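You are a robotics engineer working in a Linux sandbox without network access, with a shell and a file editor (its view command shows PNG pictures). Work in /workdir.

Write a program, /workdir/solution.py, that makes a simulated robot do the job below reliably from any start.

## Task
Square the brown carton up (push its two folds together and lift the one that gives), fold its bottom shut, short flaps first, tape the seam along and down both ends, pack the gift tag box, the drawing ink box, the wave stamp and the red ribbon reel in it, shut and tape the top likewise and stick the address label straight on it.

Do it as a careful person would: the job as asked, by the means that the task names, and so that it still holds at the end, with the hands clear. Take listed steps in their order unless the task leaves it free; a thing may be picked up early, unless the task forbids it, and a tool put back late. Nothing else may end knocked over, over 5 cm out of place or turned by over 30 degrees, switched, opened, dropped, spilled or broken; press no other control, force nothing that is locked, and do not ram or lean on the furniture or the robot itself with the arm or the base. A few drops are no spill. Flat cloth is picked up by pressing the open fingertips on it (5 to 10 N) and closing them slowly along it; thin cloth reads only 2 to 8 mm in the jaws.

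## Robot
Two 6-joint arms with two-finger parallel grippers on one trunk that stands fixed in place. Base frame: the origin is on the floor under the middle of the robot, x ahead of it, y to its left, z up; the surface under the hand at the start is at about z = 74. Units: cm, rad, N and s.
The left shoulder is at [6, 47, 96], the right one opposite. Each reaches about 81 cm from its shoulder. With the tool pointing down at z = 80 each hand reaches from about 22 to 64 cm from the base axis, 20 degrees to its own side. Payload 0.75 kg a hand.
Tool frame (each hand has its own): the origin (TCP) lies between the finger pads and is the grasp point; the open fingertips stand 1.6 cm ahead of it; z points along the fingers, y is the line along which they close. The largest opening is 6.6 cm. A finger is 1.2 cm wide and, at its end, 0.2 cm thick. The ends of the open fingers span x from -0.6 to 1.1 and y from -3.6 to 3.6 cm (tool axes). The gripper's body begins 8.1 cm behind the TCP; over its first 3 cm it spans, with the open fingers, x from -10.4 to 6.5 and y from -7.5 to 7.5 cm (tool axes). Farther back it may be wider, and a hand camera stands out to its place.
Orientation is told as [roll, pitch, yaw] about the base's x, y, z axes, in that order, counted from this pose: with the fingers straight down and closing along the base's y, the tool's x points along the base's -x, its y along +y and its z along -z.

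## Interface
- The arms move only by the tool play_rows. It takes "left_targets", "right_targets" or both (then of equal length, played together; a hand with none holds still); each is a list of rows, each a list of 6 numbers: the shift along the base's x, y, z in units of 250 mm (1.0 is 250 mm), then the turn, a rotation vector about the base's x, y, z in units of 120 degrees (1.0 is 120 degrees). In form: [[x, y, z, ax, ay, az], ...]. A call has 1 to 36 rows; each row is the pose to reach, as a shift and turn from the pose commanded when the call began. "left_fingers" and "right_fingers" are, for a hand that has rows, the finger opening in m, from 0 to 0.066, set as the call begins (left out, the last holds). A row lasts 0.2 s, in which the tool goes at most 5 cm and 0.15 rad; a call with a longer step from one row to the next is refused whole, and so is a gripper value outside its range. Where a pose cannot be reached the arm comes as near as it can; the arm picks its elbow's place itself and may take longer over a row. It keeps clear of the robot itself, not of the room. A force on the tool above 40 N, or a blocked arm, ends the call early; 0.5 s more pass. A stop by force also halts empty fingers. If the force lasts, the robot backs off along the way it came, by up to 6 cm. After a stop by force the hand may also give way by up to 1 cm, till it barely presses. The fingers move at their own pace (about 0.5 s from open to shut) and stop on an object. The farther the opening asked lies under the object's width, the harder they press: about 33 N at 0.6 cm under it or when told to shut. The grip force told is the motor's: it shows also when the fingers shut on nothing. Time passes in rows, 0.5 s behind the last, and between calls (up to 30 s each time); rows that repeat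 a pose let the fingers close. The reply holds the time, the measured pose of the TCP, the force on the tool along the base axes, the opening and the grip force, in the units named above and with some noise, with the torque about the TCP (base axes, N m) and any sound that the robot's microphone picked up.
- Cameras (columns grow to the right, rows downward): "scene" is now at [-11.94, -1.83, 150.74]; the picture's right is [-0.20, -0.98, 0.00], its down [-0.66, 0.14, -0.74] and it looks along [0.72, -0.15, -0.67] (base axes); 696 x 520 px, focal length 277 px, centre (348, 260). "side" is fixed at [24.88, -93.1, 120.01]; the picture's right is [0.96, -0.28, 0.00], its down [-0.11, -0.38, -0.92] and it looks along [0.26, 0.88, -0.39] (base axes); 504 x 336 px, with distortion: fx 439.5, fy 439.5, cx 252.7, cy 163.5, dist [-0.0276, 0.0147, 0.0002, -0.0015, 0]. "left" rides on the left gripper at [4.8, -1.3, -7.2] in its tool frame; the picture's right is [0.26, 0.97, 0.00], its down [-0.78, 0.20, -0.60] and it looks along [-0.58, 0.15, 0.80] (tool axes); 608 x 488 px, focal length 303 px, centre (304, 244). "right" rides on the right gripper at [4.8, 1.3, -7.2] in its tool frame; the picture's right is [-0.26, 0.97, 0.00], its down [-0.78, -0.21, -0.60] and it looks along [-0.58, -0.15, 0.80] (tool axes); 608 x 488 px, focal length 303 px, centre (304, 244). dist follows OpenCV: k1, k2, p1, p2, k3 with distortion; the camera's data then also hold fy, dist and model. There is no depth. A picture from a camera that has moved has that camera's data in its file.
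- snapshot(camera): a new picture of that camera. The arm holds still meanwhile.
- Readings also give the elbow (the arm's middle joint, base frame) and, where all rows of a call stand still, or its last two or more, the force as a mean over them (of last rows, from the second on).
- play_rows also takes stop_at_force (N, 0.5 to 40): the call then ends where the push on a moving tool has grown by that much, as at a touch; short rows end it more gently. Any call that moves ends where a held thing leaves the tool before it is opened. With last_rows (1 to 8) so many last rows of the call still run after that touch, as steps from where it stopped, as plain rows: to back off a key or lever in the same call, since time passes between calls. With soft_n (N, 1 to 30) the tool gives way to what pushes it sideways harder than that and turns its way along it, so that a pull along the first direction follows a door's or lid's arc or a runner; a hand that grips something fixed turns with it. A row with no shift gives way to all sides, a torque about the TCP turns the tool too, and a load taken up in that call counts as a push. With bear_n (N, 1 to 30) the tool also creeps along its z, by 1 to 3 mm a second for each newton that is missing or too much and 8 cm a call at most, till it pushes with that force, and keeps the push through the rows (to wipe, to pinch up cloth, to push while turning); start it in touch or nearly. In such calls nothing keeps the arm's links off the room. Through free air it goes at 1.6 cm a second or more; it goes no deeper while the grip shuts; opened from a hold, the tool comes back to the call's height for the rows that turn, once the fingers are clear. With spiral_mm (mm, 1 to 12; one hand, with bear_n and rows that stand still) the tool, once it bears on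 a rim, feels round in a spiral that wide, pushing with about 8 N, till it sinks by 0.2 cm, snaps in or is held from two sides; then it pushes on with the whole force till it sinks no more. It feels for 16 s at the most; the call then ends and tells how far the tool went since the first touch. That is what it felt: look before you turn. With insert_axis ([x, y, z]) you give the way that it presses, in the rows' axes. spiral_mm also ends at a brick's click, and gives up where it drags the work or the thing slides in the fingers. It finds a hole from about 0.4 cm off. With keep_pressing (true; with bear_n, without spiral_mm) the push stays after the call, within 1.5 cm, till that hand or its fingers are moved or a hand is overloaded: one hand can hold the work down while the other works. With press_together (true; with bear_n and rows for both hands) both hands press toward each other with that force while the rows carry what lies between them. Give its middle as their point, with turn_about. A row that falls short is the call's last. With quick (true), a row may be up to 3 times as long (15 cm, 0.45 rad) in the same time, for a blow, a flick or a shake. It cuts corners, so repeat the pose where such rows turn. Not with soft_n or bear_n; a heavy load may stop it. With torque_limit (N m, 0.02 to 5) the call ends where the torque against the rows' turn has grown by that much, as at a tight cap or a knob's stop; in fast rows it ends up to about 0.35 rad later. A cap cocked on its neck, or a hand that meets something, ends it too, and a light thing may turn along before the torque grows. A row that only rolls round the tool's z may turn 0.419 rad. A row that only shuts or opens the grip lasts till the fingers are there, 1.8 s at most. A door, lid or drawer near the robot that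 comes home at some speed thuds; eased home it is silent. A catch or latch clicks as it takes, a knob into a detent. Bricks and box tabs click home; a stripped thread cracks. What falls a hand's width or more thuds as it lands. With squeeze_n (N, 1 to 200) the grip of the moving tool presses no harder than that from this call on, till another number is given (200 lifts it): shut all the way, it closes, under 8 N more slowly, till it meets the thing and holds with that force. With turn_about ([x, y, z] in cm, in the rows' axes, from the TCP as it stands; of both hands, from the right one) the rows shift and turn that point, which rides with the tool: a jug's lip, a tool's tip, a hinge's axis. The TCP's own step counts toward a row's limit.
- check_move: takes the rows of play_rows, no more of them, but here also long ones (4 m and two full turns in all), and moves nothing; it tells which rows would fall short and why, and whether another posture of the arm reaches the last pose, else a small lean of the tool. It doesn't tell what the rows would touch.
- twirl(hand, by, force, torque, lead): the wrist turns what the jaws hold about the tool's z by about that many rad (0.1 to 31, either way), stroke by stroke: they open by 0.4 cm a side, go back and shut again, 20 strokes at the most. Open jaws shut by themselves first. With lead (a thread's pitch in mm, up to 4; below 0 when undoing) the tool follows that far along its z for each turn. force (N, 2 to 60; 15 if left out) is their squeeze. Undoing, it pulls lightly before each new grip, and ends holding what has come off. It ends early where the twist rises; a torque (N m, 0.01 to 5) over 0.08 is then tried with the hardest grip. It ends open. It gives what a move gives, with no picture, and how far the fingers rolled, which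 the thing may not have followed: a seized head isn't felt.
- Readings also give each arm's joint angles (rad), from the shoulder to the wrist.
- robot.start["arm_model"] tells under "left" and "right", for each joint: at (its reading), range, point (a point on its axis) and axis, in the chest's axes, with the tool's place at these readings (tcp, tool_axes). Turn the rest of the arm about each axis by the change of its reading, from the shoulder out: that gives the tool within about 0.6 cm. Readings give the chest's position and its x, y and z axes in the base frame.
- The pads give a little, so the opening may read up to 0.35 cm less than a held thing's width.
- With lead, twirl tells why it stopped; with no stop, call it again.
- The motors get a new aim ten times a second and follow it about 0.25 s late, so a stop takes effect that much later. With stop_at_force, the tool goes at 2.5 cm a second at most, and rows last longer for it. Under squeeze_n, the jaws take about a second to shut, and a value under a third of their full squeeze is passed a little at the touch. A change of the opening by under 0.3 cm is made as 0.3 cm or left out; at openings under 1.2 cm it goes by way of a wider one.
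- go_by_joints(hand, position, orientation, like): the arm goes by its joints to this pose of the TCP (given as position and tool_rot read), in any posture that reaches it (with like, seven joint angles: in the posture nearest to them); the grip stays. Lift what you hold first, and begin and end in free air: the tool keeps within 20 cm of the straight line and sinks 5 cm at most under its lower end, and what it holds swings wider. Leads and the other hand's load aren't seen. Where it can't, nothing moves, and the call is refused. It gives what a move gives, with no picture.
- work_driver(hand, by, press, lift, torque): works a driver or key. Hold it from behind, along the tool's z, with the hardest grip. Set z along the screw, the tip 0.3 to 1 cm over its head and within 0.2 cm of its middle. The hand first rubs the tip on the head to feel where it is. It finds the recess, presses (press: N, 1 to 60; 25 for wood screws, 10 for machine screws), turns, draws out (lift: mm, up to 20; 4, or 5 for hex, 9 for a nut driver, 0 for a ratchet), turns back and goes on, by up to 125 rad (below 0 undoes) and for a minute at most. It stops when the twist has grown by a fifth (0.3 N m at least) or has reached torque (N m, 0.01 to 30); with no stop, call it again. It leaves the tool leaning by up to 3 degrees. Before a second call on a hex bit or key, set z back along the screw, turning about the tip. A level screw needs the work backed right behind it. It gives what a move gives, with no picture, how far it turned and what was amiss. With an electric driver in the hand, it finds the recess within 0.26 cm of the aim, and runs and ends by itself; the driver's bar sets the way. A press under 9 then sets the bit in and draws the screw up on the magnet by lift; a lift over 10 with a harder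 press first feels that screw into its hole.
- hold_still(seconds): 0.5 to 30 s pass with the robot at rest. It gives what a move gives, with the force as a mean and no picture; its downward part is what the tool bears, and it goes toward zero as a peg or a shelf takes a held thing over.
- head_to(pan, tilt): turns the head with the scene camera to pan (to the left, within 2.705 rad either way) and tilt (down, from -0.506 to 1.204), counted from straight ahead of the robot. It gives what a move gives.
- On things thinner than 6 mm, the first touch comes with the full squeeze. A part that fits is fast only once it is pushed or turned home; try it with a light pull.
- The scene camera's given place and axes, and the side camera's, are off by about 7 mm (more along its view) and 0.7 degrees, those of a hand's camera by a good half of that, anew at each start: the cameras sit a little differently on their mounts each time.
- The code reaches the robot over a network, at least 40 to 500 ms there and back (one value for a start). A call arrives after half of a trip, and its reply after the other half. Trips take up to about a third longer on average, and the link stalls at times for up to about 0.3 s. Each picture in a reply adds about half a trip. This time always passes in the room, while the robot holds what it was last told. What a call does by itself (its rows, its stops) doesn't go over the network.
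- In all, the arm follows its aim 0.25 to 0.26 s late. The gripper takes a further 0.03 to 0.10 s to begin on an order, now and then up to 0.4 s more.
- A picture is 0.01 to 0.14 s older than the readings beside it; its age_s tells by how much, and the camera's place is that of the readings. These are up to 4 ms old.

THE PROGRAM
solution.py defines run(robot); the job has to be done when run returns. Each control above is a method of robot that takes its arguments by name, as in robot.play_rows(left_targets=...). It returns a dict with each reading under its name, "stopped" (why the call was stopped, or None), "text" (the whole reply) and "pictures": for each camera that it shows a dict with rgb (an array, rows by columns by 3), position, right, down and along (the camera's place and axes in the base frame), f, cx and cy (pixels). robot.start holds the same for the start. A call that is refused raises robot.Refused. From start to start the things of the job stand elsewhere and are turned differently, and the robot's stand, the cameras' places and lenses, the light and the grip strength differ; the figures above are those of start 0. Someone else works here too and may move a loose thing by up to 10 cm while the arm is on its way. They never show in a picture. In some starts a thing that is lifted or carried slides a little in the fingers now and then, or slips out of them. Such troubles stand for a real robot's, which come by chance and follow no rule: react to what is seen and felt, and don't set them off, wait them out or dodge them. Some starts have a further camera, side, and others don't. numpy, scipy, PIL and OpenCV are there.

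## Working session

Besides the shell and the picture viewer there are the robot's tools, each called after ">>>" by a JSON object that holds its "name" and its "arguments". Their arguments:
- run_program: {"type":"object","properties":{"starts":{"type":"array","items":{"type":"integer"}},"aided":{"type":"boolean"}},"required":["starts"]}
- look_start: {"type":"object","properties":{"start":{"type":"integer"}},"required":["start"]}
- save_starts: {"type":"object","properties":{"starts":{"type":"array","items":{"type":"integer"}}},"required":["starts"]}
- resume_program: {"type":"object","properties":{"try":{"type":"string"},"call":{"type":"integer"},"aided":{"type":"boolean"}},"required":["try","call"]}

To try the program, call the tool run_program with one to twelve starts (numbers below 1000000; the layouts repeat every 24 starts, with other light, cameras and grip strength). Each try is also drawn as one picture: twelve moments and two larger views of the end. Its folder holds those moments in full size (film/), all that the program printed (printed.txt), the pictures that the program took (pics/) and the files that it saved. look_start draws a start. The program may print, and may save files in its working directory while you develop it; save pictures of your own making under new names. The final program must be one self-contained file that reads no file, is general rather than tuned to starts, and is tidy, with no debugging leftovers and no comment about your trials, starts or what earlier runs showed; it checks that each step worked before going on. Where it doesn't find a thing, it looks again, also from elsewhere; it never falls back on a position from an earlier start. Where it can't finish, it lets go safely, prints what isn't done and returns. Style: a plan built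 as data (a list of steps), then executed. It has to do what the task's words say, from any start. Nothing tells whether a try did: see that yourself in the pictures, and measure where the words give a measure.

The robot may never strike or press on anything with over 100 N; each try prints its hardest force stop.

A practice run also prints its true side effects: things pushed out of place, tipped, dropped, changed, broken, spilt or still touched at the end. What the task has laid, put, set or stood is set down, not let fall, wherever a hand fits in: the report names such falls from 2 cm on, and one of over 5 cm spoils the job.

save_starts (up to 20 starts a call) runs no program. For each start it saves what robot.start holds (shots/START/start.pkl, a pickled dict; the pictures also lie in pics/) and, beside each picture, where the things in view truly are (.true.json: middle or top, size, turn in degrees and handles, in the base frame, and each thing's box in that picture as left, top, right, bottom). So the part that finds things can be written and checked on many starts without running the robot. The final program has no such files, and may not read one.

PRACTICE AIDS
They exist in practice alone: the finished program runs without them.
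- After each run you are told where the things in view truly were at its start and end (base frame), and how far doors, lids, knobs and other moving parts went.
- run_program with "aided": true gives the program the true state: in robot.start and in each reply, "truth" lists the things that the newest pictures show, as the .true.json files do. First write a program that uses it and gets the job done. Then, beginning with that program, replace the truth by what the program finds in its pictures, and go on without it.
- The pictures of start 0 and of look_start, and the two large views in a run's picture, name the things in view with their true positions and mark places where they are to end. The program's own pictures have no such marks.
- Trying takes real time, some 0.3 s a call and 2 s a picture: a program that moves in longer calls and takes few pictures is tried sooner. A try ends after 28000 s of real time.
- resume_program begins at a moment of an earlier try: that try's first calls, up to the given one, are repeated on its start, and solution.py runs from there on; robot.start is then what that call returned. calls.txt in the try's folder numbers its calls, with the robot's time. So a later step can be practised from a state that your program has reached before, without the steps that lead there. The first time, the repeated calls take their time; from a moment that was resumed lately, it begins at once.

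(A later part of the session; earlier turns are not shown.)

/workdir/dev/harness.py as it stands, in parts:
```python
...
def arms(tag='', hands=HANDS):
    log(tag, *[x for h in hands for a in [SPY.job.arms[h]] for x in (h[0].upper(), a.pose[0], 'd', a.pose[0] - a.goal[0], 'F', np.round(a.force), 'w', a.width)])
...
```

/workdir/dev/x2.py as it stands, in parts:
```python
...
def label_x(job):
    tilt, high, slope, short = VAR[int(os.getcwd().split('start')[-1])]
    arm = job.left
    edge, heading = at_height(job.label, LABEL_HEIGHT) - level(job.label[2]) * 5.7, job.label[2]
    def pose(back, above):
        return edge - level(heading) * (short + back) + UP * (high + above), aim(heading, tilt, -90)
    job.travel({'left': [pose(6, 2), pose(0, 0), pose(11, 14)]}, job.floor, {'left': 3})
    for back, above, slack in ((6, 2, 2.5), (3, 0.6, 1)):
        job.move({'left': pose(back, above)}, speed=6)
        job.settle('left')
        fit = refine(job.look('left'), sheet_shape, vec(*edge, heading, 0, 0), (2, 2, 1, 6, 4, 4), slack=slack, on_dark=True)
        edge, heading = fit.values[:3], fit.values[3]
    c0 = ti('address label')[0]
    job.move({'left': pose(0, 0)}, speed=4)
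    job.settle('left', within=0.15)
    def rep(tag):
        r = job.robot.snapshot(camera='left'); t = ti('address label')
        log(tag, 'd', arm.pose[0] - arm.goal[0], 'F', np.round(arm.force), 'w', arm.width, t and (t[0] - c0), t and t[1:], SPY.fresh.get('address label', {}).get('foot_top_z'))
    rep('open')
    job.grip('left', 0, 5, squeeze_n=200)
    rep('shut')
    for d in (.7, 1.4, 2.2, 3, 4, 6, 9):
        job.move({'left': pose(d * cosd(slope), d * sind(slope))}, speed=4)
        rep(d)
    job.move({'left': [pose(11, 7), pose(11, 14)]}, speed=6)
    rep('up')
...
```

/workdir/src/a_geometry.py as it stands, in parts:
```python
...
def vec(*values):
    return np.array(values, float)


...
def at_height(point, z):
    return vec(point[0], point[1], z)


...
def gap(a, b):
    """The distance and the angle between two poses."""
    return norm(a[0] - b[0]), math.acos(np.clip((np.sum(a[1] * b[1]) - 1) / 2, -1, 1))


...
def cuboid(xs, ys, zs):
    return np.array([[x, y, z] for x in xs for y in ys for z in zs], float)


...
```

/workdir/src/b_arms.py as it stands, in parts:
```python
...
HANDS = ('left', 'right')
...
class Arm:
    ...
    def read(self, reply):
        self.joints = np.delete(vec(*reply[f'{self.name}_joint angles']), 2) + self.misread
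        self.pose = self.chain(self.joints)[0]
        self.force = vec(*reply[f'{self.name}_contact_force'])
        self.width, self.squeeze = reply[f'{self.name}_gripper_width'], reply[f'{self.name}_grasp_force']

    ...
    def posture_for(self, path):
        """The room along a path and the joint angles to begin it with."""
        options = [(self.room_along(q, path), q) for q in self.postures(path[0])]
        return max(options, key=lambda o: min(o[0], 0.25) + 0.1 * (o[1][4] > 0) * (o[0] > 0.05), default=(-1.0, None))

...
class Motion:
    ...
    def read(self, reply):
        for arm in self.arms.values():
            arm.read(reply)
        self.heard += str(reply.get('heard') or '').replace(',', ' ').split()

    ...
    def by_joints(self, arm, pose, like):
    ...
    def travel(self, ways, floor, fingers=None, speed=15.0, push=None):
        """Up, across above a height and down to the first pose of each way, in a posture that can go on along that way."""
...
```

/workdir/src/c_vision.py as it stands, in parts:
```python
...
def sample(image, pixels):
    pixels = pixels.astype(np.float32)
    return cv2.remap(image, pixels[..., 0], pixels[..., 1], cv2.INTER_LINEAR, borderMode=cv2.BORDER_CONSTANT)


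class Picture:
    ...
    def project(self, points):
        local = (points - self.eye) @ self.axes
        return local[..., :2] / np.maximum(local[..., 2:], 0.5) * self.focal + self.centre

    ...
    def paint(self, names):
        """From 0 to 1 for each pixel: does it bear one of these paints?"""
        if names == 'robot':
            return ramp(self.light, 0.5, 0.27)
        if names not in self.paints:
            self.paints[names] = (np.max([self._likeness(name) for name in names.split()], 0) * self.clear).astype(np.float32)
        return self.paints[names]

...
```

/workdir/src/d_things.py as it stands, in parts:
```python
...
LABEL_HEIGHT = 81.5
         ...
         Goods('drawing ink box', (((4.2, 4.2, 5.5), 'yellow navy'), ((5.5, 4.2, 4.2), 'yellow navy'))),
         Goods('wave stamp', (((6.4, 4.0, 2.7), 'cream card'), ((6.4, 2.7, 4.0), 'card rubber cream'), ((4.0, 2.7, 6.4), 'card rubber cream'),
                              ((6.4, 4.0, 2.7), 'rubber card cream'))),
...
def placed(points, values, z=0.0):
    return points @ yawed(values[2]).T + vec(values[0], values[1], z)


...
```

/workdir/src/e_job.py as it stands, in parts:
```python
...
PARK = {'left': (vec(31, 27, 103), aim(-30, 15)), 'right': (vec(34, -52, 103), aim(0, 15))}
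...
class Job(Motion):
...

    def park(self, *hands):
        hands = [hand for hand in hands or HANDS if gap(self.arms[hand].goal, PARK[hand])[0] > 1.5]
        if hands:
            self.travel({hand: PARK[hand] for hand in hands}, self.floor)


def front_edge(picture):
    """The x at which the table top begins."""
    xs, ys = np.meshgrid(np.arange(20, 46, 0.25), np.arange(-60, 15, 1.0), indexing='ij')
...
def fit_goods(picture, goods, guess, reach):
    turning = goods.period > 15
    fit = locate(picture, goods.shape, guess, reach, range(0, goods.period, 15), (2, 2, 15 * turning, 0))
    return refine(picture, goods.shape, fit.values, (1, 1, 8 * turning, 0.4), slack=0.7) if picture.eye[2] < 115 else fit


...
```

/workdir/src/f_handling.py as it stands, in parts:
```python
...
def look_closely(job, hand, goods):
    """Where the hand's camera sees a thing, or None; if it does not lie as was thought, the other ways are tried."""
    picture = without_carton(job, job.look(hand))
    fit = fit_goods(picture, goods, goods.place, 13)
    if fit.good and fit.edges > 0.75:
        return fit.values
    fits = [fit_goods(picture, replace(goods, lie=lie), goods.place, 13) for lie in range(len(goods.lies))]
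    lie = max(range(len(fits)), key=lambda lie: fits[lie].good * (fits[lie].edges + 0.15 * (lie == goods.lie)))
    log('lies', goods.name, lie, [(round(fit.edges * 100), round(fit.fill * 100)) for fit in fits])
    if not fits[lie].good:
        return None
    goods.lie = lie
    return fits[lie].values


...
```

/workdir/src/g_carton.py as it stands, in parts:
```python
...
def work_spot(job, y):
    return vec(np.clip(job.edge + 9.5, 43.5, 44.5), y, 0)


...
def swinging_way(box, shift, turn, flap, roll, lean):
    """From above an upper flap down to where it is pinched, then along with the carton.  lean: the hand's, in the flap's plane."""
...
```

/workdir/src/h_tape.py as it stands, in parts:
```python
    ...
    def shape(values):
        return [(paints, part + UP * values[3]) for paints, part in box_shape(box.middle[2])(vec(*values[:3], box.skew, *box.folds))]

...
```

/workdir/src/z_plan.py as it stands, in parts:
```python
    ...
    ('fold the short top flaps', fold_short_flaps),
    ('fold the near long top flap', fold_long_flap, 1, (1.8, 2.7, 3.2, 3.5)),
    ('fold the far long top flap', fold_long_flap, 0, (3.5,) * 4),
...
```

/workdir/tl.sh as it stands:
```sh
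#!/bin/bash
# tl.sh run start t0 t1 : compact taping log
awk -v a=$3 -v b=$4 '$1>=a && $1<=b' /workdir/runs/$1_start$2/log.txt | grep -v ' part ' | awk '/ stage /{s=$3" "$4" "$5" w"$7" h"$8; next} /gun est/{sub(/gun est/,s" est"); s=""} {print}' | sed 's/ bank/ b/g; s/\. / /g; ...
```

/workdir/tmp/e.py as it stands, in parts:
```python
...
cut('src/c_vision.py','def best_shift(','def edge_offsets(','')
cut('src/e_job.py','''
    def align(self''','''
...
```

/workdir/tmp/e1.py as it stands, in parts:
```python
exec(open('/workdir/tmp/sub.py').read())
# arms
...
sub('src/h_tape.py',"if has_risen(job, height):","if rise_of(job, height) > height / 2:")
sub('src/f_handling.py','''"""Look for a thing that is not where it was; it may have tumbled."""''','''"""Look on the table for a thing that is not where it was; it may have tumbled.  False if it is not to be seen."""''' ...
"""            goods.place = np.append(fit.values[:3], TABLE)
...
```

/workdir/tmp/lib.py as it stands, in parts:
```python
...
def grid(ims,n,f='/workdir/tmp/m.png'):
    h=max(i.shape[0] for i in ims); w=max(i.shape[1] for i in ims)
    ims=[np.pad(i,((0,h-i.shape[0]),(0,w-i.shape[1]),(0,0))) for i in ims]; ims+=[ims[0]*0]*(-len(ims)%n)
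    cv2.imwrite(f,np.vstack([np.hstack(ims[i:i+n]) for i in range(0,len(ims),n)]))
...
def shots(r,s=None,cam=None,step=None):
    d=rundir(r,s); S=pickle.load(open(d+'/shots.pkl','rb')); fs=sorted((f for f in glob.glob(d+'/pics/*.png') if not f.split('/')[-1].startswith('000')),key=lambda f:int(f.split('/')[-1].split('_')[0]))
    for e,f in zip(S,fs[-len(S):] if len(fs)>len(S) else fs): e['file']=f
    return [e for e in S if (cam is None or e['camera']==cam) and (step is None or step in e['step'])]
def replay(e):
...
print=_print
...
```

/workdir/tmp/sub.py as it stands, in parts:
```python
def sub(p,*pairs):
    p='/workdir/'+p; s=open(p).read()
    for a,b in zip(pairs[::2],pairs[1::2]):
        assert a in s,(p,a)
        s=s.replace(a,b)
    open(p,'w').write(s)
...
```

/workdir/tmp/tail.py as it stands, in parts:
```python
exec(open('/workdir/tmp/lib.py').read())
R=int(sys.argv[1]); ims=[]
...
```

View /workdir/tmp/m.png

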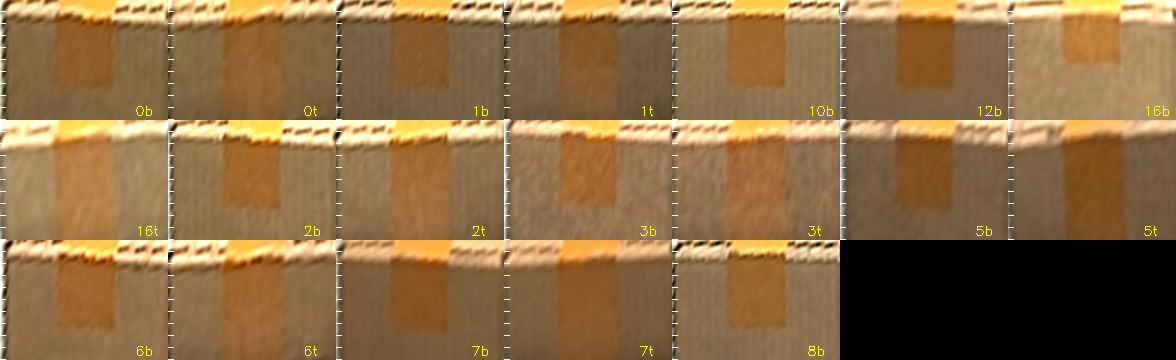

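```bash
cd /workdir && sed -n 60,150p src/c_vision.py; grep -n -A32 "^def search" src/c_vision.py
```

```text
        """Leave out all that is seen in front of the table's edge."""
        rows, cols = np.indices(self.clear.shape).reshape(2, -1)
        self.clear *= (self.onto(np.column_stack([cols, rows]), TABLE)[:, 0] > edge - 0.3).reshape(self.clear.shape)
        self.paints = {}

    def project(self, points):
        local = (points - self.eye) @ self.axes
        return local[..., :2] / np.maximum(local[..., 2:], 0.5) * self.focal + self.centre

    def onto(self, pixels, z):
        """Where the rays through these pixels meet a level plane."""
        rays = np.column_stack([(pixels - self.centre) / self.focal, np.ones(len(pixels))]) @ self.axes.T
        return self.eye + rays * ((z - self.eye[2]) / np.minimum(rays[:, 2:], -1e-3))

    def paint(self, names):
        """From 0 to 1 for each pixel: does it bear one of these paints?"""
        if names == 'robot':
            return ramp(self.light, 0.5, 0.27)
        if names not in self.paints:
            self.paints[names] = (np.max([self._likeness(name) for name in names.split()], 0) * self.clear).astype(np.float32)
        return self.paints[names]

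    def _likeness(self, name):
        red, blue = self.hue[..., 0], self.hue[..., 1]
        if name == 'white':
            bright = np.maximum(ramp(self.light, 1.12, 1.3), ramp(red, 0.025, 0.06) * ramp(self.light, 0.55, 0.75))
            return bright * (abs(red - 0.06) < 0.16) * (abs(blue - 0.02) < 0.1)
        if name == 'table':
            return ramp(np.hypot(red, blue), 0.07, 0.035) * (self.light < 1.25)
        size = math.hypot(*HUES[name])
        a, b = vec(*HUES[name]) / size
        along, across = (red * a + blue * b) / size, abs(red * b - blue * a)
        likeness = ramp(along, 0.15, 0.85) * ramp(across - 0.22 * along * size, 0.09, 0.04)
        if name == 'tape':
            likeness *= ramp(along, 0.55, 0.7)
        if name == 'cream':
            likeness *= ramp(self.light, 0.95, 1.15) * ramp(along, 1.9, 1.5)
        return likeness

    def top_view(self, image, middle, reach, z, cell):
        """A square of a level plane as seen from above; rows run along x and columns along y."""
        steps = np.arange(-round(reach / cell), round(reach / cell) + 1) * cell
        x, y = np.meshgrid(middle[0] + steps, middle[1] + steps, indexing='ij')
        return sample(image, self.project(np.dstack([x, y, np.full_like(x, z)])))


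# A shape is a function from a vector of parameters to a list of (paints, corners of a convex part).
# The first of a part's paints is the one that tells it from other things.  A part without paints only hides others.

def stencil(outlines, size):
    mask = np.zeros(size, np.uint8)
    for outline in outlines:
        hull = cv2.convexHull(np.clip(outline * 16, -1e6, 1e6).astype(np.int32))
        cv2.fillConvexPoly(mask, hull, 1, shift=4)
    return mask


def search(picture, shape, guess, reach, turns):
    """Slide a shape's outline over the table for each turn; its parameters begin with x, y and yaw."""
    guess = np.array(guess, float)
    corners = np.vstack([part for _, part in shape(guess)])
    z = corners[:, 2].mean()
    radius = np.linalg.norm(picture.onto(picture.project(corners), z)[:, :2] - guess[:2], axis=1).max() * 1.15 + 2
    cell = float(np.clip(radius / 30, 0.25, 0.6))
    half = round(min(radius, 45) / cell)
    views = {}
    best = (-9.0, guess)
    for turn in turns:
        trial = guess + np.eye(len(guess))[2] * turn
        parts, score, area = shape(trial), 0, 0
        for names in {names for names, _ in parts}:
            if names not in views:
                views[names] = [picture.top_view(image, guess, half * cell + reach, z, cell)
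                                for image in (picture.paint(names), picture.paint(names.split()[0]), picture.clear)]
            like, key, clear = views[names]
            flat = [(picture.onto(picture.project(p), z)[:, :2] - guess[:2])[:, ::-1] / cell + half for n, p in parts if n == names]
            inside = stencil(flat, (2 * half + 1,) * 2).astype(np.float32)
            around = cv2.dilate(inside, np.ones((9, 9))) - inside
            score = score + cv2.matchTemplate(0.6 * like + 1.4 * key - 0.5 * clear - 0.2, inside, cv2.TM_CCORR)
            score = score - 0.6 * cv2.matchTemplate(like, around, cv2.TM_CCORR)
            area += inside.sum()
        row, col = np.unravel_index(score.argmax(), score.shape)
        if score[row, col] / max(area, 1) > best[0]:
            trial[:2] += (vec(row, col) - (score.shape[0] - 1) / 2) * cell
            best = (score[row, col] / max(area, 1), trial)
    return best[1]


def outline_samples(picture, parts):
    """Points on the outline of each paint: two corner numbers, the share between them, the outward normal."""
    pixels = [picture.project(part) for _, part in parts]
117:def search(picture, shape, guess, reach, turns):
118-    """Slide a shape's outline over the table for each turn; its parameters begin with x, y and yaw."""
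119-    guess = np.array(guess, float)
120-    corners = np.vstack([part for _, part in shape(guess)])
121-    z = corners[:, 2].mean()
122-    radius = np.linalg.norm(picture.onto(picture.project(corners), z)[:, :2] - guess[:2], axis=1).max() * 1.15 + 2
123-    cell = float(np.clip(radius / 30, 0.25, 0.6))
124-    half = round(min(radius, 45) / cell)
125-    views = {}
126-    best = (-9.0, guess)
127-    for turn in turns:
128-        trial = guess + np.eye(len(guess))[2] * turn
129-        parts, score, area = shape(trial), 0, 0
130-        for names in {names for names, _ in parts}:
131-            if names not in views:
132-                views[names] = [picture.top_view(image, guess, half * cell + reach, z, cell)
133-                                for image in (picture.paint(names), picture.paint(names.split()[0]), picture.clear)]
134-            like, key, clear = views[names]
135-            flat = [(picture.onto(picture.project(p), z)[:, :2] - guess[:2])[:, ::-1] / cell + half for n, p in parts if n == names]
136-            inside = stencil(flat, (2 * half + 1,) * 2).astype(np.float32)
137-            around = cv2.dilate(inside, np.ones((9, 9))) - inside
138-            score = score + cv2.matchTemplate(0.6 * like + 1.4 * key - 0.5 * clear - 0.2, inside, cv2.TM_CCORR)
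139-            score = score - 0.6 * cv2.matchTemplate(like, around, cv2.TM_CCORR)
140-            area += inside.sum()
141-        row, col = np.unravel_index(score.argmax(), score.shape)
142-        if score[row, col] / max(area, 1) > best[0]:
143-            trial[:2] += (vec(row, col) - (score.shape[0] - 1) / 2) * cell
144-            best = (score[row, col] / max(area, 1), trial)
145-    return best[1]
146-
147-
148-def outline_samples(picture, parts):
149-    """Points on the outline of each paint: two corner numbers, the share between them, the outward normal."""
```

```bash
cd /workdir && sed -n 1,66p src/d_things.py | cut -c1-170; cat tmp/sub.py; sed -i 's/\[:, 0\] > edge - 0.3)/[:, 0] > edge + 1)/; s/Leave out all that is seen in front of the table.s edge./Leave out the table'"'"'s edge and all that is seen in front of it./' src/c_vision.py; python3 - <<'EOF'
exec(open('/workdir/tmp/lib.py').read())
for e in [e for e in shots(88,8,'right','wave stamp')][:14]:
    job,pic=replay(e); g=job.goods[[g.name for g in job.goods].index('wave stamp')]
    if g.place is None: continue
    g=replace(g,lie=0); f=fit_goods(pic,g,vec(36,-90.5,124,74),13)
    c=pic.project(vec(36.1,-90,76.6)).astype(int)
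    ok=0<c[0]<608 and 0<c[1]<488
    print(round(e['t']),f.values,round(f.edges,2),round(f.fill,2),round(f.shown,2),ok and (round(float(np.median(pic.light[c[1]-15:c[1]+15,c[0]-15:c[0]+15])),2)))
EOF
```

```text
# ---------------------------------------------------------------- the things of the job

LENGTH, WIDTH, BOARD, FLAP = 20.0, 14.0, 0.35, 7.05
LONG_HINGE, SHORT_HINGE = 5.07, 4.68
LABEL_HEIGHT = 81.5


@dataclass(eq=False)
class Goods:
    """A thing to pack.  lies: (length, width, height) and paints for each way that it can lie, the usual one first.
    place: x, y, heading of its length and height of its foot, or None while it is not known to be on the table."""
    name: str
    lies: tuple
    is_round: bool = False
    lie: int = 0
    place: np.ndarray = None

    @property
    def size(self):
        return self.lies[self.lie][0]

    @property
    def period(self):
        """The least turn after which it looks the same."""
        return 180 if self.size[0] != self.size[1] else 15 if self.is_round else 90

    @property
    def depth(self):
        """How far below its top the fingertips take it."""
        return min(2.4, self.size[2] * 0.64)

    def shape(self, values):
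        """Parameters: the place."""
        a, b, c = self.size
        if not self.is_round:
            body = cuboid((-a / 2, a / 2), (-b / 2, b / 2), (0, c))
        else:
            body = drum(0, 0, a / 2, (0, c)) if a == b else drum(0, c / 2, a / 2, (-b / 2, b / 2))[:, [0, 2, 1]]
        return [(self.lies[self.lie][1], placed(body, values, values[3]))]


GOODS = (Goods('gift tag box', (((9.0, 5.2, 3.0), 'teal white'), ((9.0, 3.0, 5.2), 'teal white'), ((5.2, 3.0, 9.0), 'teal white'))),
         Goods('drawing ink box', (((4.2, 4.2, 5.5), 'yellow navy'), ((5.5, 4.2, 4.2), 'yellow navy'))),
         Goods('wave stamp', (((6.4, 4.0, 2.7), 'cream card'), ((6.4, 2.7, 4.0), 'card rubber cream'), ((4.0, 2.7, 6.4), 'card rubber cream'),
                              ((6.4, 4.0, 2.7), 'rubber card cream'))),
         Goods('red ribbon reel', (((5.2, 5.2, 2.4), 'red white'), ((5.2, 2.4, 5.2), 'red white')), is_round=True))


def placed(points, values, z=0.0):
    return points @ yawed(values[2]).T + vec(values[0], values[1], z)


def label_shape(values):
    """Parameters: x, y, heading of the long side, height."""
    return [('white', placed(cuboid((-5.7, 5.7), (-3.8, 3.8), (0,)), values, values[3]))]


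GUN_PARTS = [('blue', cuboid((-6.55, 6.55), (-1.05, 1.05), (-1.4, 1.4))), ('tape blue', drum(12.45, 2.7, 5.3, (-2.5, 2.5))),
             ('blue navy', drum(12.45, 2.7, 3.6, (2.5,)))]
GUN_MIDDLE = TABLE + 2.9


def gun_shape(values):
    """The tape gun on its side.  Parameters: x, y, heading and height of the handle."""
    return [(names, placed(part, values, values[3])) for names, part in GUN_PARTS]
def sub(p,*pairs):
    p='/workdir/'+p; s=open(p).read()
    for a,b in zip(pairs[::2],pairs[1::2]):
        assert a in s,(p,a)
        s=s.replace(a,b)
    open(p,'w').write(s)
def cut(p,a,b,new):
    p='/workdir/'+p; s=open(p).read(); i=s.index(a); j=s.index(b,i+1) if b else len(s)
    open(p,'w').write(s[:i]+new+s[j:])
948 [ 35.1  -80.44 124.    74.  ] 0.0 0.0 0.0 0.78
953 [ 36.49 -89.58 125.49  73.96] 1.0 0.84 0.33 nan
956 [ 36.54 -89.56 124.95  73.98] 1.0 0.79 0.17 1.25
956 [ 36.55 -89.57 124.95  73.98] 1.0 0.79 0.17 1.25
966 [ 39.24 -79.71 124.    74.  ] 0.0 0.0 0.0 0.78
970 [ 36.71 -89.93 125.48  73.82] 0.82 0.77 1.0 0.9
974 [ 32.47 -81.4  124.    74.  ] 0.0 0.0 0.0 0.78
988 [ 36.57 -89.72 125.43  73.85] 0.99 0.77 0.54 1.04
990 [ 36.82 -90.06 125.66  73.66] 1.0 0.78 0.25 0.93
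990 [ 36.76 -89.97 125.58  73.74] 0.98 0.77 0.24 0.92
1001 [ 36.69 -89.85 125.38  73.83] 0.84 0.74 1.0 0.79
1006 [ 36.59 -89.74 125.51  73.81] 0.97 0.77 0.56 0.98
1010 [ 36.74 -89.95 125.37  74.  ] 1.0 0.79 0.19 0.76
1010 [ 36.75 -89.94 125.49  74.  ] 1.0 0.82 0.19 0.84
numpy/_core/fromnumeric.py:3860: RuntimeWarning: Mean of empty slice.
  return _methods._mean(a, axis=axis, dtype=dtype,
numpy/_core/_methods.py:144: RuntimeWarning: invalid value encountered in divide
  ret = ret.dtype.type(ret / rcount)
```

```bash
cd /workdir && python3 - <<'EOF'
exec(open('/workdir/tmp/sub.py').read())
sub('src/f_handling.py','''    fit = fit_goods(picture, goods, goods.place, 13)
    if fit.good and fit.edges > 0.75:
        return fit.values
''','''    for reach in (2, 13):
        fit = fit_goods(picture, goods, goods.place, reach)
        if fit.good and fit.edges > 0.75:
            return fit.values
''')
sub('src/e_job.py','''            self.travel({hand: PARK[hand] for hand in hands}, self.floor)
''','''            self.travel({hand: PARK[hand] for hand in hands}, self.floor)
        for arm in map(self.arms.get, hands):
            if arm.load is None and gap(arm.pose, arm.goal)[0] > 0.45:
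                self.by_joints(arm, arm.goal, arm.joints)
''','''    def park(self, *hands):
''','''    def park(self, *hands):
        """Take these hands out of the view; one that arrives off its mark is told its pose anew."""
''')
EOF
python3 - <<'EOF' 2>&1 | grep -v -i warn
exec(open('/workdir/tmp/lib.py').read())
for e in [e for e in shots(88,8,'right','wave stamp') if round(e['t']) in (948,966,974,1001)]:
    job,pic=replay(e); g=job.goods[2]; g.lie=0; g.place=vec(36,-90.5,124,74); job.look=lambda c:pic
    print(round(e['t']),look_closely(job,'right',g),g.lie)
for s in (12,0,2):
    e=shots(88,s,'scene','near long top')[2]; job,pic=replay(e); box=job.box; print(box)
    shift,turn=at_height(work_spot(job,-9)-box.middle,0),-29-box.heading
    for k,hand,roll in itertools.product((1,0),HANDS,(90,-90)):
        o=[]
        for give in (1,.5,0):
            b=replace(box,folds=box.folds*give)
            o+=['|']+[round(job.arms[hand].posture_for(swinging_way(b,shift,turn,k,roll,lean))[0],2) for lean in (0,20,-20,35,-35)]
        print(k,hand,roll,*o)
EOF
```

```text
948 [ 36.74 -89.73 125.77  73.81] 0
966 [ 36.67 -89.83 125.31  73.82] 0
974 [ 36.63 -89.75 125.32  73.84] 0
1001 [ 36.69 -89.85 125.38  73.83] 0
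Box(middle=array([ 43.78, -14.82,  79.25]), heading=np.float64(-73.13196721442328), skew=np.float64(-1.7072013360483378), folds=array([-38.66,  75.96,  84.64,  88.  ]))
1 left 90 | -1.0 -1.0 -1.0 -1.0 -1.0 | -1.0 -1.0 -1.0 -1.0 -1.0 | -1.0 -1.0 -1.0 -1.0 -1.0
1 left -90 | -1.0 -1.0 -1.0 -1.0 -1.0 | -1.0 -1.0 -1.0 -1.0 -1.0 | -1.0 -1.0 -1.0 -1.0 -1.0
1 right 90 | -1.0 -1.0 -1.0 -1.0 -1.0 | -1.0 -1.0 -1.0 -1.0 -1.0 | 0.77 0.7 0.66 0.51 0.53
1 right -90 | -1.0 -1.0 -1.0 -1.0 -1.0 | -1.0 -1.0 -1.0 -1.0 -1.0 | 0.77 0.7 0.66 0.51 0.53
0 left 90 | -1.0 -1.0 -1.0 -1.0 -1.0 | -1.0 -1.0 -1.0 -1.0 -1.0 | -1.0 -1.0 -1.0 -1.0 -1.0
0 left -90 | -1.0 -1.0 -1.0 -1.0 -1.0 | -1.0 -1.0 -1.0 -1.0 -1.0 | -1.0 -1.0 -1.0 -1.0 -1.0
0 right 90 | -1.0 -1.0 -1.0 -1.0 -1.0 | -1.0 -1.0 -1.0 -1.0 -1.0 | -1.0 -1.0 -1.0 -1.0 -1.0
0 right -90 | -1.0 -1.0 -1.0 -1.0 -1.0 | -1.0 -1.0 -1.0 -1.0 -1.0 | -1.0 -1.0 -1.0 -1.0 -1.0
Box(middle=array([ 43.45, -15.36,  79.25]), heading=np.float64(-72.92719081602486), skew=np.float64(-3.4502472326219316), folds=array([-43.32,  76.54,  83.98,  88.  ]))
1 left 90 | -1.0 -1.0 -1.0 -1.0 -1.0 | -1.0 -1.0 -1.0 -1.0 -1.0 | -1.0 -1.0 -1.0 -1.0 -1.0
1 left -90 | -1.0 -1.0 -1.0 -1.0 -1.0 | -1.0 -1.0 -1.0 -1.0 -1.0 | -1.0 -1.0 -1.0 -1.0 -1.0
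1 right 90 | -1.0 -1.0 -1.0 -1.0 -1.0 | -1.0 -1.0 -1.0 -1.0 -1.0 | 0.76 0.72 0.65 0.54 0.53
1 right -90 | -1.0 -1.0 -1.0 -1.0 -1.0 | -1.0 -1.0 -1.0 -1.0 -1.0 | 0.76 0.72 0.65 0.54 0.53
0 left 90 | -1.0 -1.0 -1.0 -1.0 -1.0 | -1.0 -1.0 -1.0 -1.0 -1.0 | -1.0 -1.0 -1.0 -1.0 -1.0
0 left -90 | -1.0 -1.0 -1.0 -1.0 -1.0 | -1.0 -1.0 -1.0 -1.0 -1.0 | -1.0 -1.0 -1.0 -1.0 -1.0
0 right 90 | -1.0 -1.0 -1.0 -1.0 -1.0 | -1.0 -1.0 -1.0 -1.0 -1.0 | -1.0 -1.0 -1.0 -1.0 -1.0
0 right -90 | -1.0 -1.0 -1.0 -1.0 -1.0 | -1.0 -1.0 -1.0 -1.0 -1.0 | -1.0 -1.0 -1.0 -1.0 -1.0
Box(middle=array([ 43.68, -15.59,  79.25]), heading=np.float64(-73.08638660673265), skew=np.float64(-2.835258192104832), folds=array([-46.54,  75.96,  84.77,  88.  ]))
1 left 90 | -1.0 -1.0 -1.0 -1.0 -1.0 | -1.0 -1.0 -1.0 -1.0 -1.0 | -1.0 -1.0 -1.0 -1.0 -1.0
1 left -90 | -1.0 -1.0 -1.0 -1.0 -1.0 | -1.0 -1.0 -1.0 -1.0 -1.0 | -1.0 -1.0 -1.0 -1.0 -1.0
1 right 90 | -1.0 -1.0 -1.0 -1.0 -1.0 | -1.0 -1.0 -1.0 -1.0 -1.0 | 0.76 0.71 0.65 0.53 0.52
1 right -90 | -1.0 -1.0 -1.0 -1.0 -1.0 | -1.0 -1.0 -1.0 -1.0 -1.0 | 0.76 0.71 0.65 0.53 0.52
0 left 90 | -1.0 -1.0 -1.0 -1.0 -1.0 | -1.0 -1.0 -1.0 -1.0 -1.0 | -1.0 -1.0 -1.0 -1.0 -1.0
0 left -90 | -1.0 -1.0 -1.0 -1.0 -1.0 | -1.0 -1.0 -1.0 -1.0 -1.0 | -1.0 -1.0 -1.0 -1.0 -1.0
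0 right 90 | -1.0 -1.0 -1.0 -1.0 -1.0 | -1.0 -1.0 -1.0 -1.0 -1.0 | -1.0 -1.0 -1.0 -1.0 -1.0
0 right -90 | -1.0 -1.0 -1.0 -1.0 -1.0 | -1.0 -1.0 -1.0 -1.0 -1.0 | -1.0 -1.0 -1.0 -1.0 -1.0
```

```bash
cd /workdir && python3 - <<'EOF' 2>&1 | grep -v -i warn
exec(open('/workdir/tmp/lib.py').read())
ims=[]
for s in (5,7,29,53,55,77):
    e=shots(89,s,'left')[-1]; job,pic=replay(e); arm=job.left
    pts=arm.pose[0]+cuboid((0,),(0,),(0,))*0
    G=cuboid(np.arange(-3,3.1,.5),(0,),np.arange(2.5,5.1,.5))
    P=arm.pose[0]+G@arm.pose[1].T; px=pic.project(P)
    print(s,'white',sample(pic.paint('white'),px[None]).mean().round(2),'light',np.median(sample(pic.light,px[None])).round(2),arm.width,e['truth'].get('address label',{}).get('centre'))
    im=cv2.imread(e['file'])
    for p in px: cv2.circle(im,tuple(p.round().astype(int).tolist()),1,(255,0,255),-1)
    ims.append(cv2.resize(im,(400,320)))
grid(ims,3)
EOF
```

```text
5 white 0.06 light 0.8 0.0 [62.1, 9.1, 81.2]
7 white 0.55 light 1.18 0.02 [48.9, 9.2, 92.6]
29 white 0.52 light 1.02 0.01 [53.7, 9.0, 93.1]
53 white 0.34 light 0.89 0.03 [53.6, 9.1, 92.7]
55 white 0.53 light 1.11 0.0 [48.4, 8.8, 93.6]
77 white 0.5 light 0.81 0.0 [53.9, 9.3, 92.9]
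```

View /workdir/tmp/m.png

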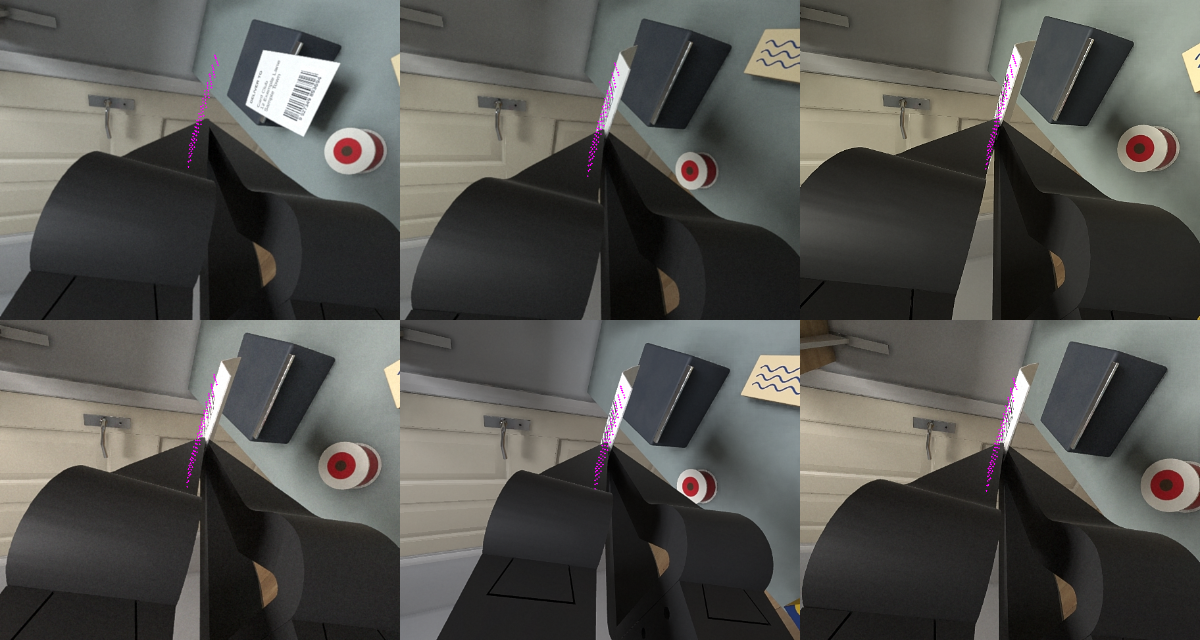

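```bash
cd /workdir && python3 - <<'EOF' 2>&1 | grep -v -i warn
exec(open('/workdir/tmp/lib.py').read())
for s in (5,7,29,31,53,55,77,79):
    e=shots(89,s,'left')[-1]; job,pic=replay(e)
    P=placed(cuboid(np.arange(-5,5.1,.5),np.arange(-3,3.1,.5),(0,)),job.label,LABEL_HEIGHT)
    print(s,sample(pic.paint('white'),pic.project(P)[None]).mean().round(2),end='; ')
im=cv2.imread('runs/088_start2/film.png'); print(im.shape)
h=im.shape[0]; cv2.imwrite('tmp/m.png',im[int(h*.6):])
EOF
grep -h "on box" runs/088_start*/log.txt | cut -c1-100
```

```text
5 0.73; 7 0.03; 29 0.02; 31 0.05; 53 0.05; 55 0.05; 77 0.03; 79 0.01; (1000, 1280, 3)
1604 on box -0.1 2.2 2.2 (array([45. , -13.7, 84.7]), -123.0, 0)
1650 on box -0.2 2.1 2.2 (array([44.7, -13.9, 84.6]), -123.0, 0)
1435 on box 0.3 2.6 0.2 (array([45. , -13.8, 84.6]), -124.0, 0)
1477 on box 0.3 2.6 0.1 (array([44.9, -13.9, 84.6]), -123.0, 0)
1337 on box -0.1 2.4 0.3 (array([44.8, -13.4, 84.6]), -123.0, 0)
1376 on box -0.1 2.4 0.4 (array([44.6, -13.5, 84.5]), -122.0, 0)
1416 on box 0.2 2.4 0.4 (array([45. , -13.5, 84.6]), -123.0, 0)
1455 on box 0.1 2.4 0.4 (array([45. , -13.5, 84.6]), -124.0, 0)
1776 on box -0.5 2.4 0.3 (array([44.2, -13.4, 84.6]), -125.0, 1)
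1819 on box -0.4 2.4 0.6 (array([44.3, -13.2, 84.6]), -125.0, 1)
```

View /workdir/tmp/m.png

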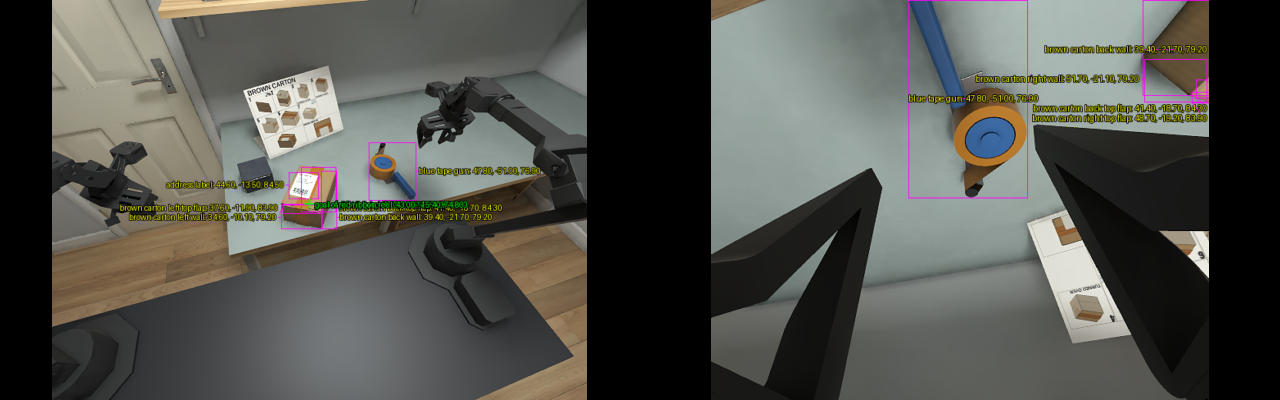

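```bash
cd /workdir && python3 - <<'EOF' 2>&1 | grep -v -i warn
exec(open('/workdir/tmp/lib.py').read())
best=[]
for s in (0,1,2,3,7):
  for e in shots(88,s):
    if e['camera']=='scene': continue
    r=e['raw']; A=np.column_stack([r['right'],r['down'],r['along']]); 
    c=(vec(78,-28,85)-vec(*r['position']))@A
    if c[2]>5 and abs(c[0]/c[2])<.55 and abs(c[1]/c[2])<.45: best.append((c[2],e['file']))
best.sort(); print(best[:3])
grid([cv2.imread(f) for _,f in best[:2]],2)
EOF
```

```text
[(np.float64(25.67329), '/workdir/runs/088_start2/pics/105_right.png'), (np.float64(40.50716499999999), '/workdir/runs/088_start0/pics/1041_right.png'), (np.float64(41.30818599999999), '/workdir/runs/088_start0/pics/114_right.png')]
```

View /workdir/tmp/m.png

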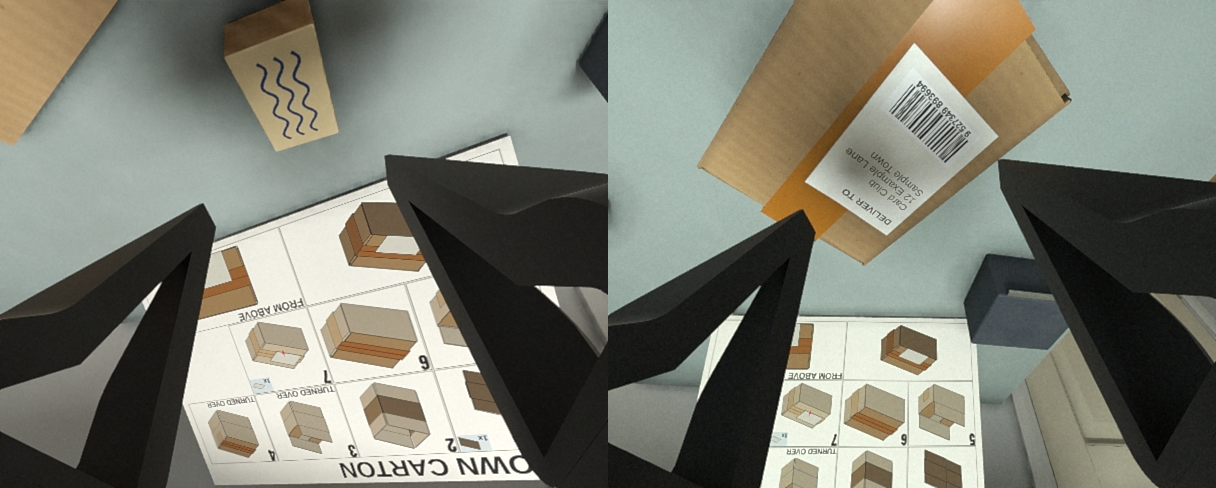

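```bash
cd /workdir && ./tl.sh 088 16 1085 1150 170 | grep -v inside; awk '$2>=1112 && $2<=1129' runs/088_start16/trace.txt | cut -d' ' -f2- | cut -c1-130; echo; ./tl.sh 088 0 600 650 140 | grep -v 'gun\|flaps ('; awk '$2>=636 && $2<=646' runs/088_start0/trace.txt | cut -d' ' -f2- | cut -c1-130
```

```text
1092 width 5.1
1101 box [45.6 -14.5 -3.1 -0.2 -22.7 -48.2 1.3 10.4] 0.9 0.8 0.8
1101 TRUE c [45.2 -14.3 79.6] ex 177.0  th 88 bb87 bt-27 ft-39 lb90
1110 in R [46.2 -11.3 78.5] d [0.4 0.1 0.8] F [-2 -3 14] w 5.1
1110 before (array([46.6, -11.8, 77.6]), -65.0, 1)
1117 #814 pack the red ribbon reel
1120 box [45.7 -14.2 -1.6 -2.7 -32.8 -36.6 1.1 10.4] 0.9 0.8 0.9
1120 TRUE c [45.4 -13.9 79.6] ex 176.7  th 88 bt-27 ft-39
1128 STOP stopped in row 4 (right hand): the force on the tool passed its limit at 46 N (the readings are from after the stop); th
1128 TROUBLE in turn its ends to the hands : stopped in row 4 (right hand): the force on the tool passed its limit at 46 N (the readings are from after the stop); the com
1136 box [45.7 -14.2 -1.8 -2.4 -33 -36 1.1 10.4] 0.9 0.8 0.9
1136 TRUE c [45.4 -13.9 79.6] ex 176.5  th 88 bt-27 ft-39 rt5
1144 pinch right 0.3
1112 pack>grip>stay R [45.8 -11.4 77.7] d[0.5 0.1 0.8] F[-3 -3 14] w6.18
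1115 attempt>pack>move R [45.8 -11.4 94.5] d[0.2 -0.1 -0.6] F[1 0 -3] w6.24
1116 travel>lift>move R [45.8 -11.4 95.4] d[0.1 -0.1 -0.6] F[0 1 -3] w6.24
1117 pack>lies_inside>travel R [45.6 -14.6 96.5] d[0.1 0.1 0.1] F[-5 -5 -1] w6.56
1120 find_box>park>travel R [34 -52 103] d[0.3 0.1 0 ] F[2 -0 1] w6.56
1124 bring_box>swing>travel R [37.4 -13.9 96.1] d[-0.3 0.2 -0.2] F[-5 -4 -1] w4.54
1125 swing>travel>move R [37.4 -13.9 93.8] d[-0.2 0.3 0 ] F[-0 -0 2] w4.54
1126 swing>settle>stay R [37.4 -13.9 93.8] d[0 0 -0.1] F[-0 -1 1] w4.54
1128 bring_box>swing>move R [38 -14.2 92.5] d[0 0 0] F[-2 -2 2] w4.54
1129 attempt>recover>stay L [31 27 103] d[-0.1 0.3 -0.1] F[0 -0 -1] w0.0 R [38 -14.2 92.5] d[-0 0.1 0.2] F[2 2 0] w4.54

604 box [43.7 -8.7 -28.8 2 53.1 52.7 86.3 88] 1.0 0.9 1.0
604 TRUE c [43.7 -8.8 86.1] ex -29.0  th 88 bb51 fb50 lb88 rb89
604 #363 fold the far long bottom flap
604 box [43.7 -8.7 -28.9 2.1 53.1 52.6 87.2 88] 1.0 0.9 1.0
604 TRUE c [43.7 -8.8 86.1] ex -29.0  th 88 bb51 fb50 lb88 rb89
644 felt left 0.0 1.91
645 TROUBLE in tape the bottom : the flaps do not lie flat ['tape_seam:2074', 'hold_flaps:2001']
636 hold_flaps>settle>stay L [39.6 -5.8 99.5] d[-0.1 -0.1 -0.5] F[1 -2 -1] w6.59
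638 hold_flaps>settle>stay L [39.6 -5.8 99.5] d[0 0.1 -0.1] F[1 -1 -3] w6.59
640 tape_seam>hold_flaps>move L [39.6 -5.8 94 ] d[0 0 1.3] F[0 -2 5] w6.59
641 press>feel>move L [39.6 -5.8 93.4] d[0 -0.1 1.5] F[-0 -2 7] w6.59
642 press>feel>move L [39.6 -5.8 92.9] d[-0.1 -0.2 1.6] F[-0 -2 8] w6.59
644 press>feel>move L [39.6 -5.8 90.6] d[-0.1 -0.2 1.9] F[-0 -1 8] w6.59
645 hold_flaps>press>move L [39.6 -5.8 92.5] d[-0.3 0.4 -0.4] F[0 -1 4] w6.59
```

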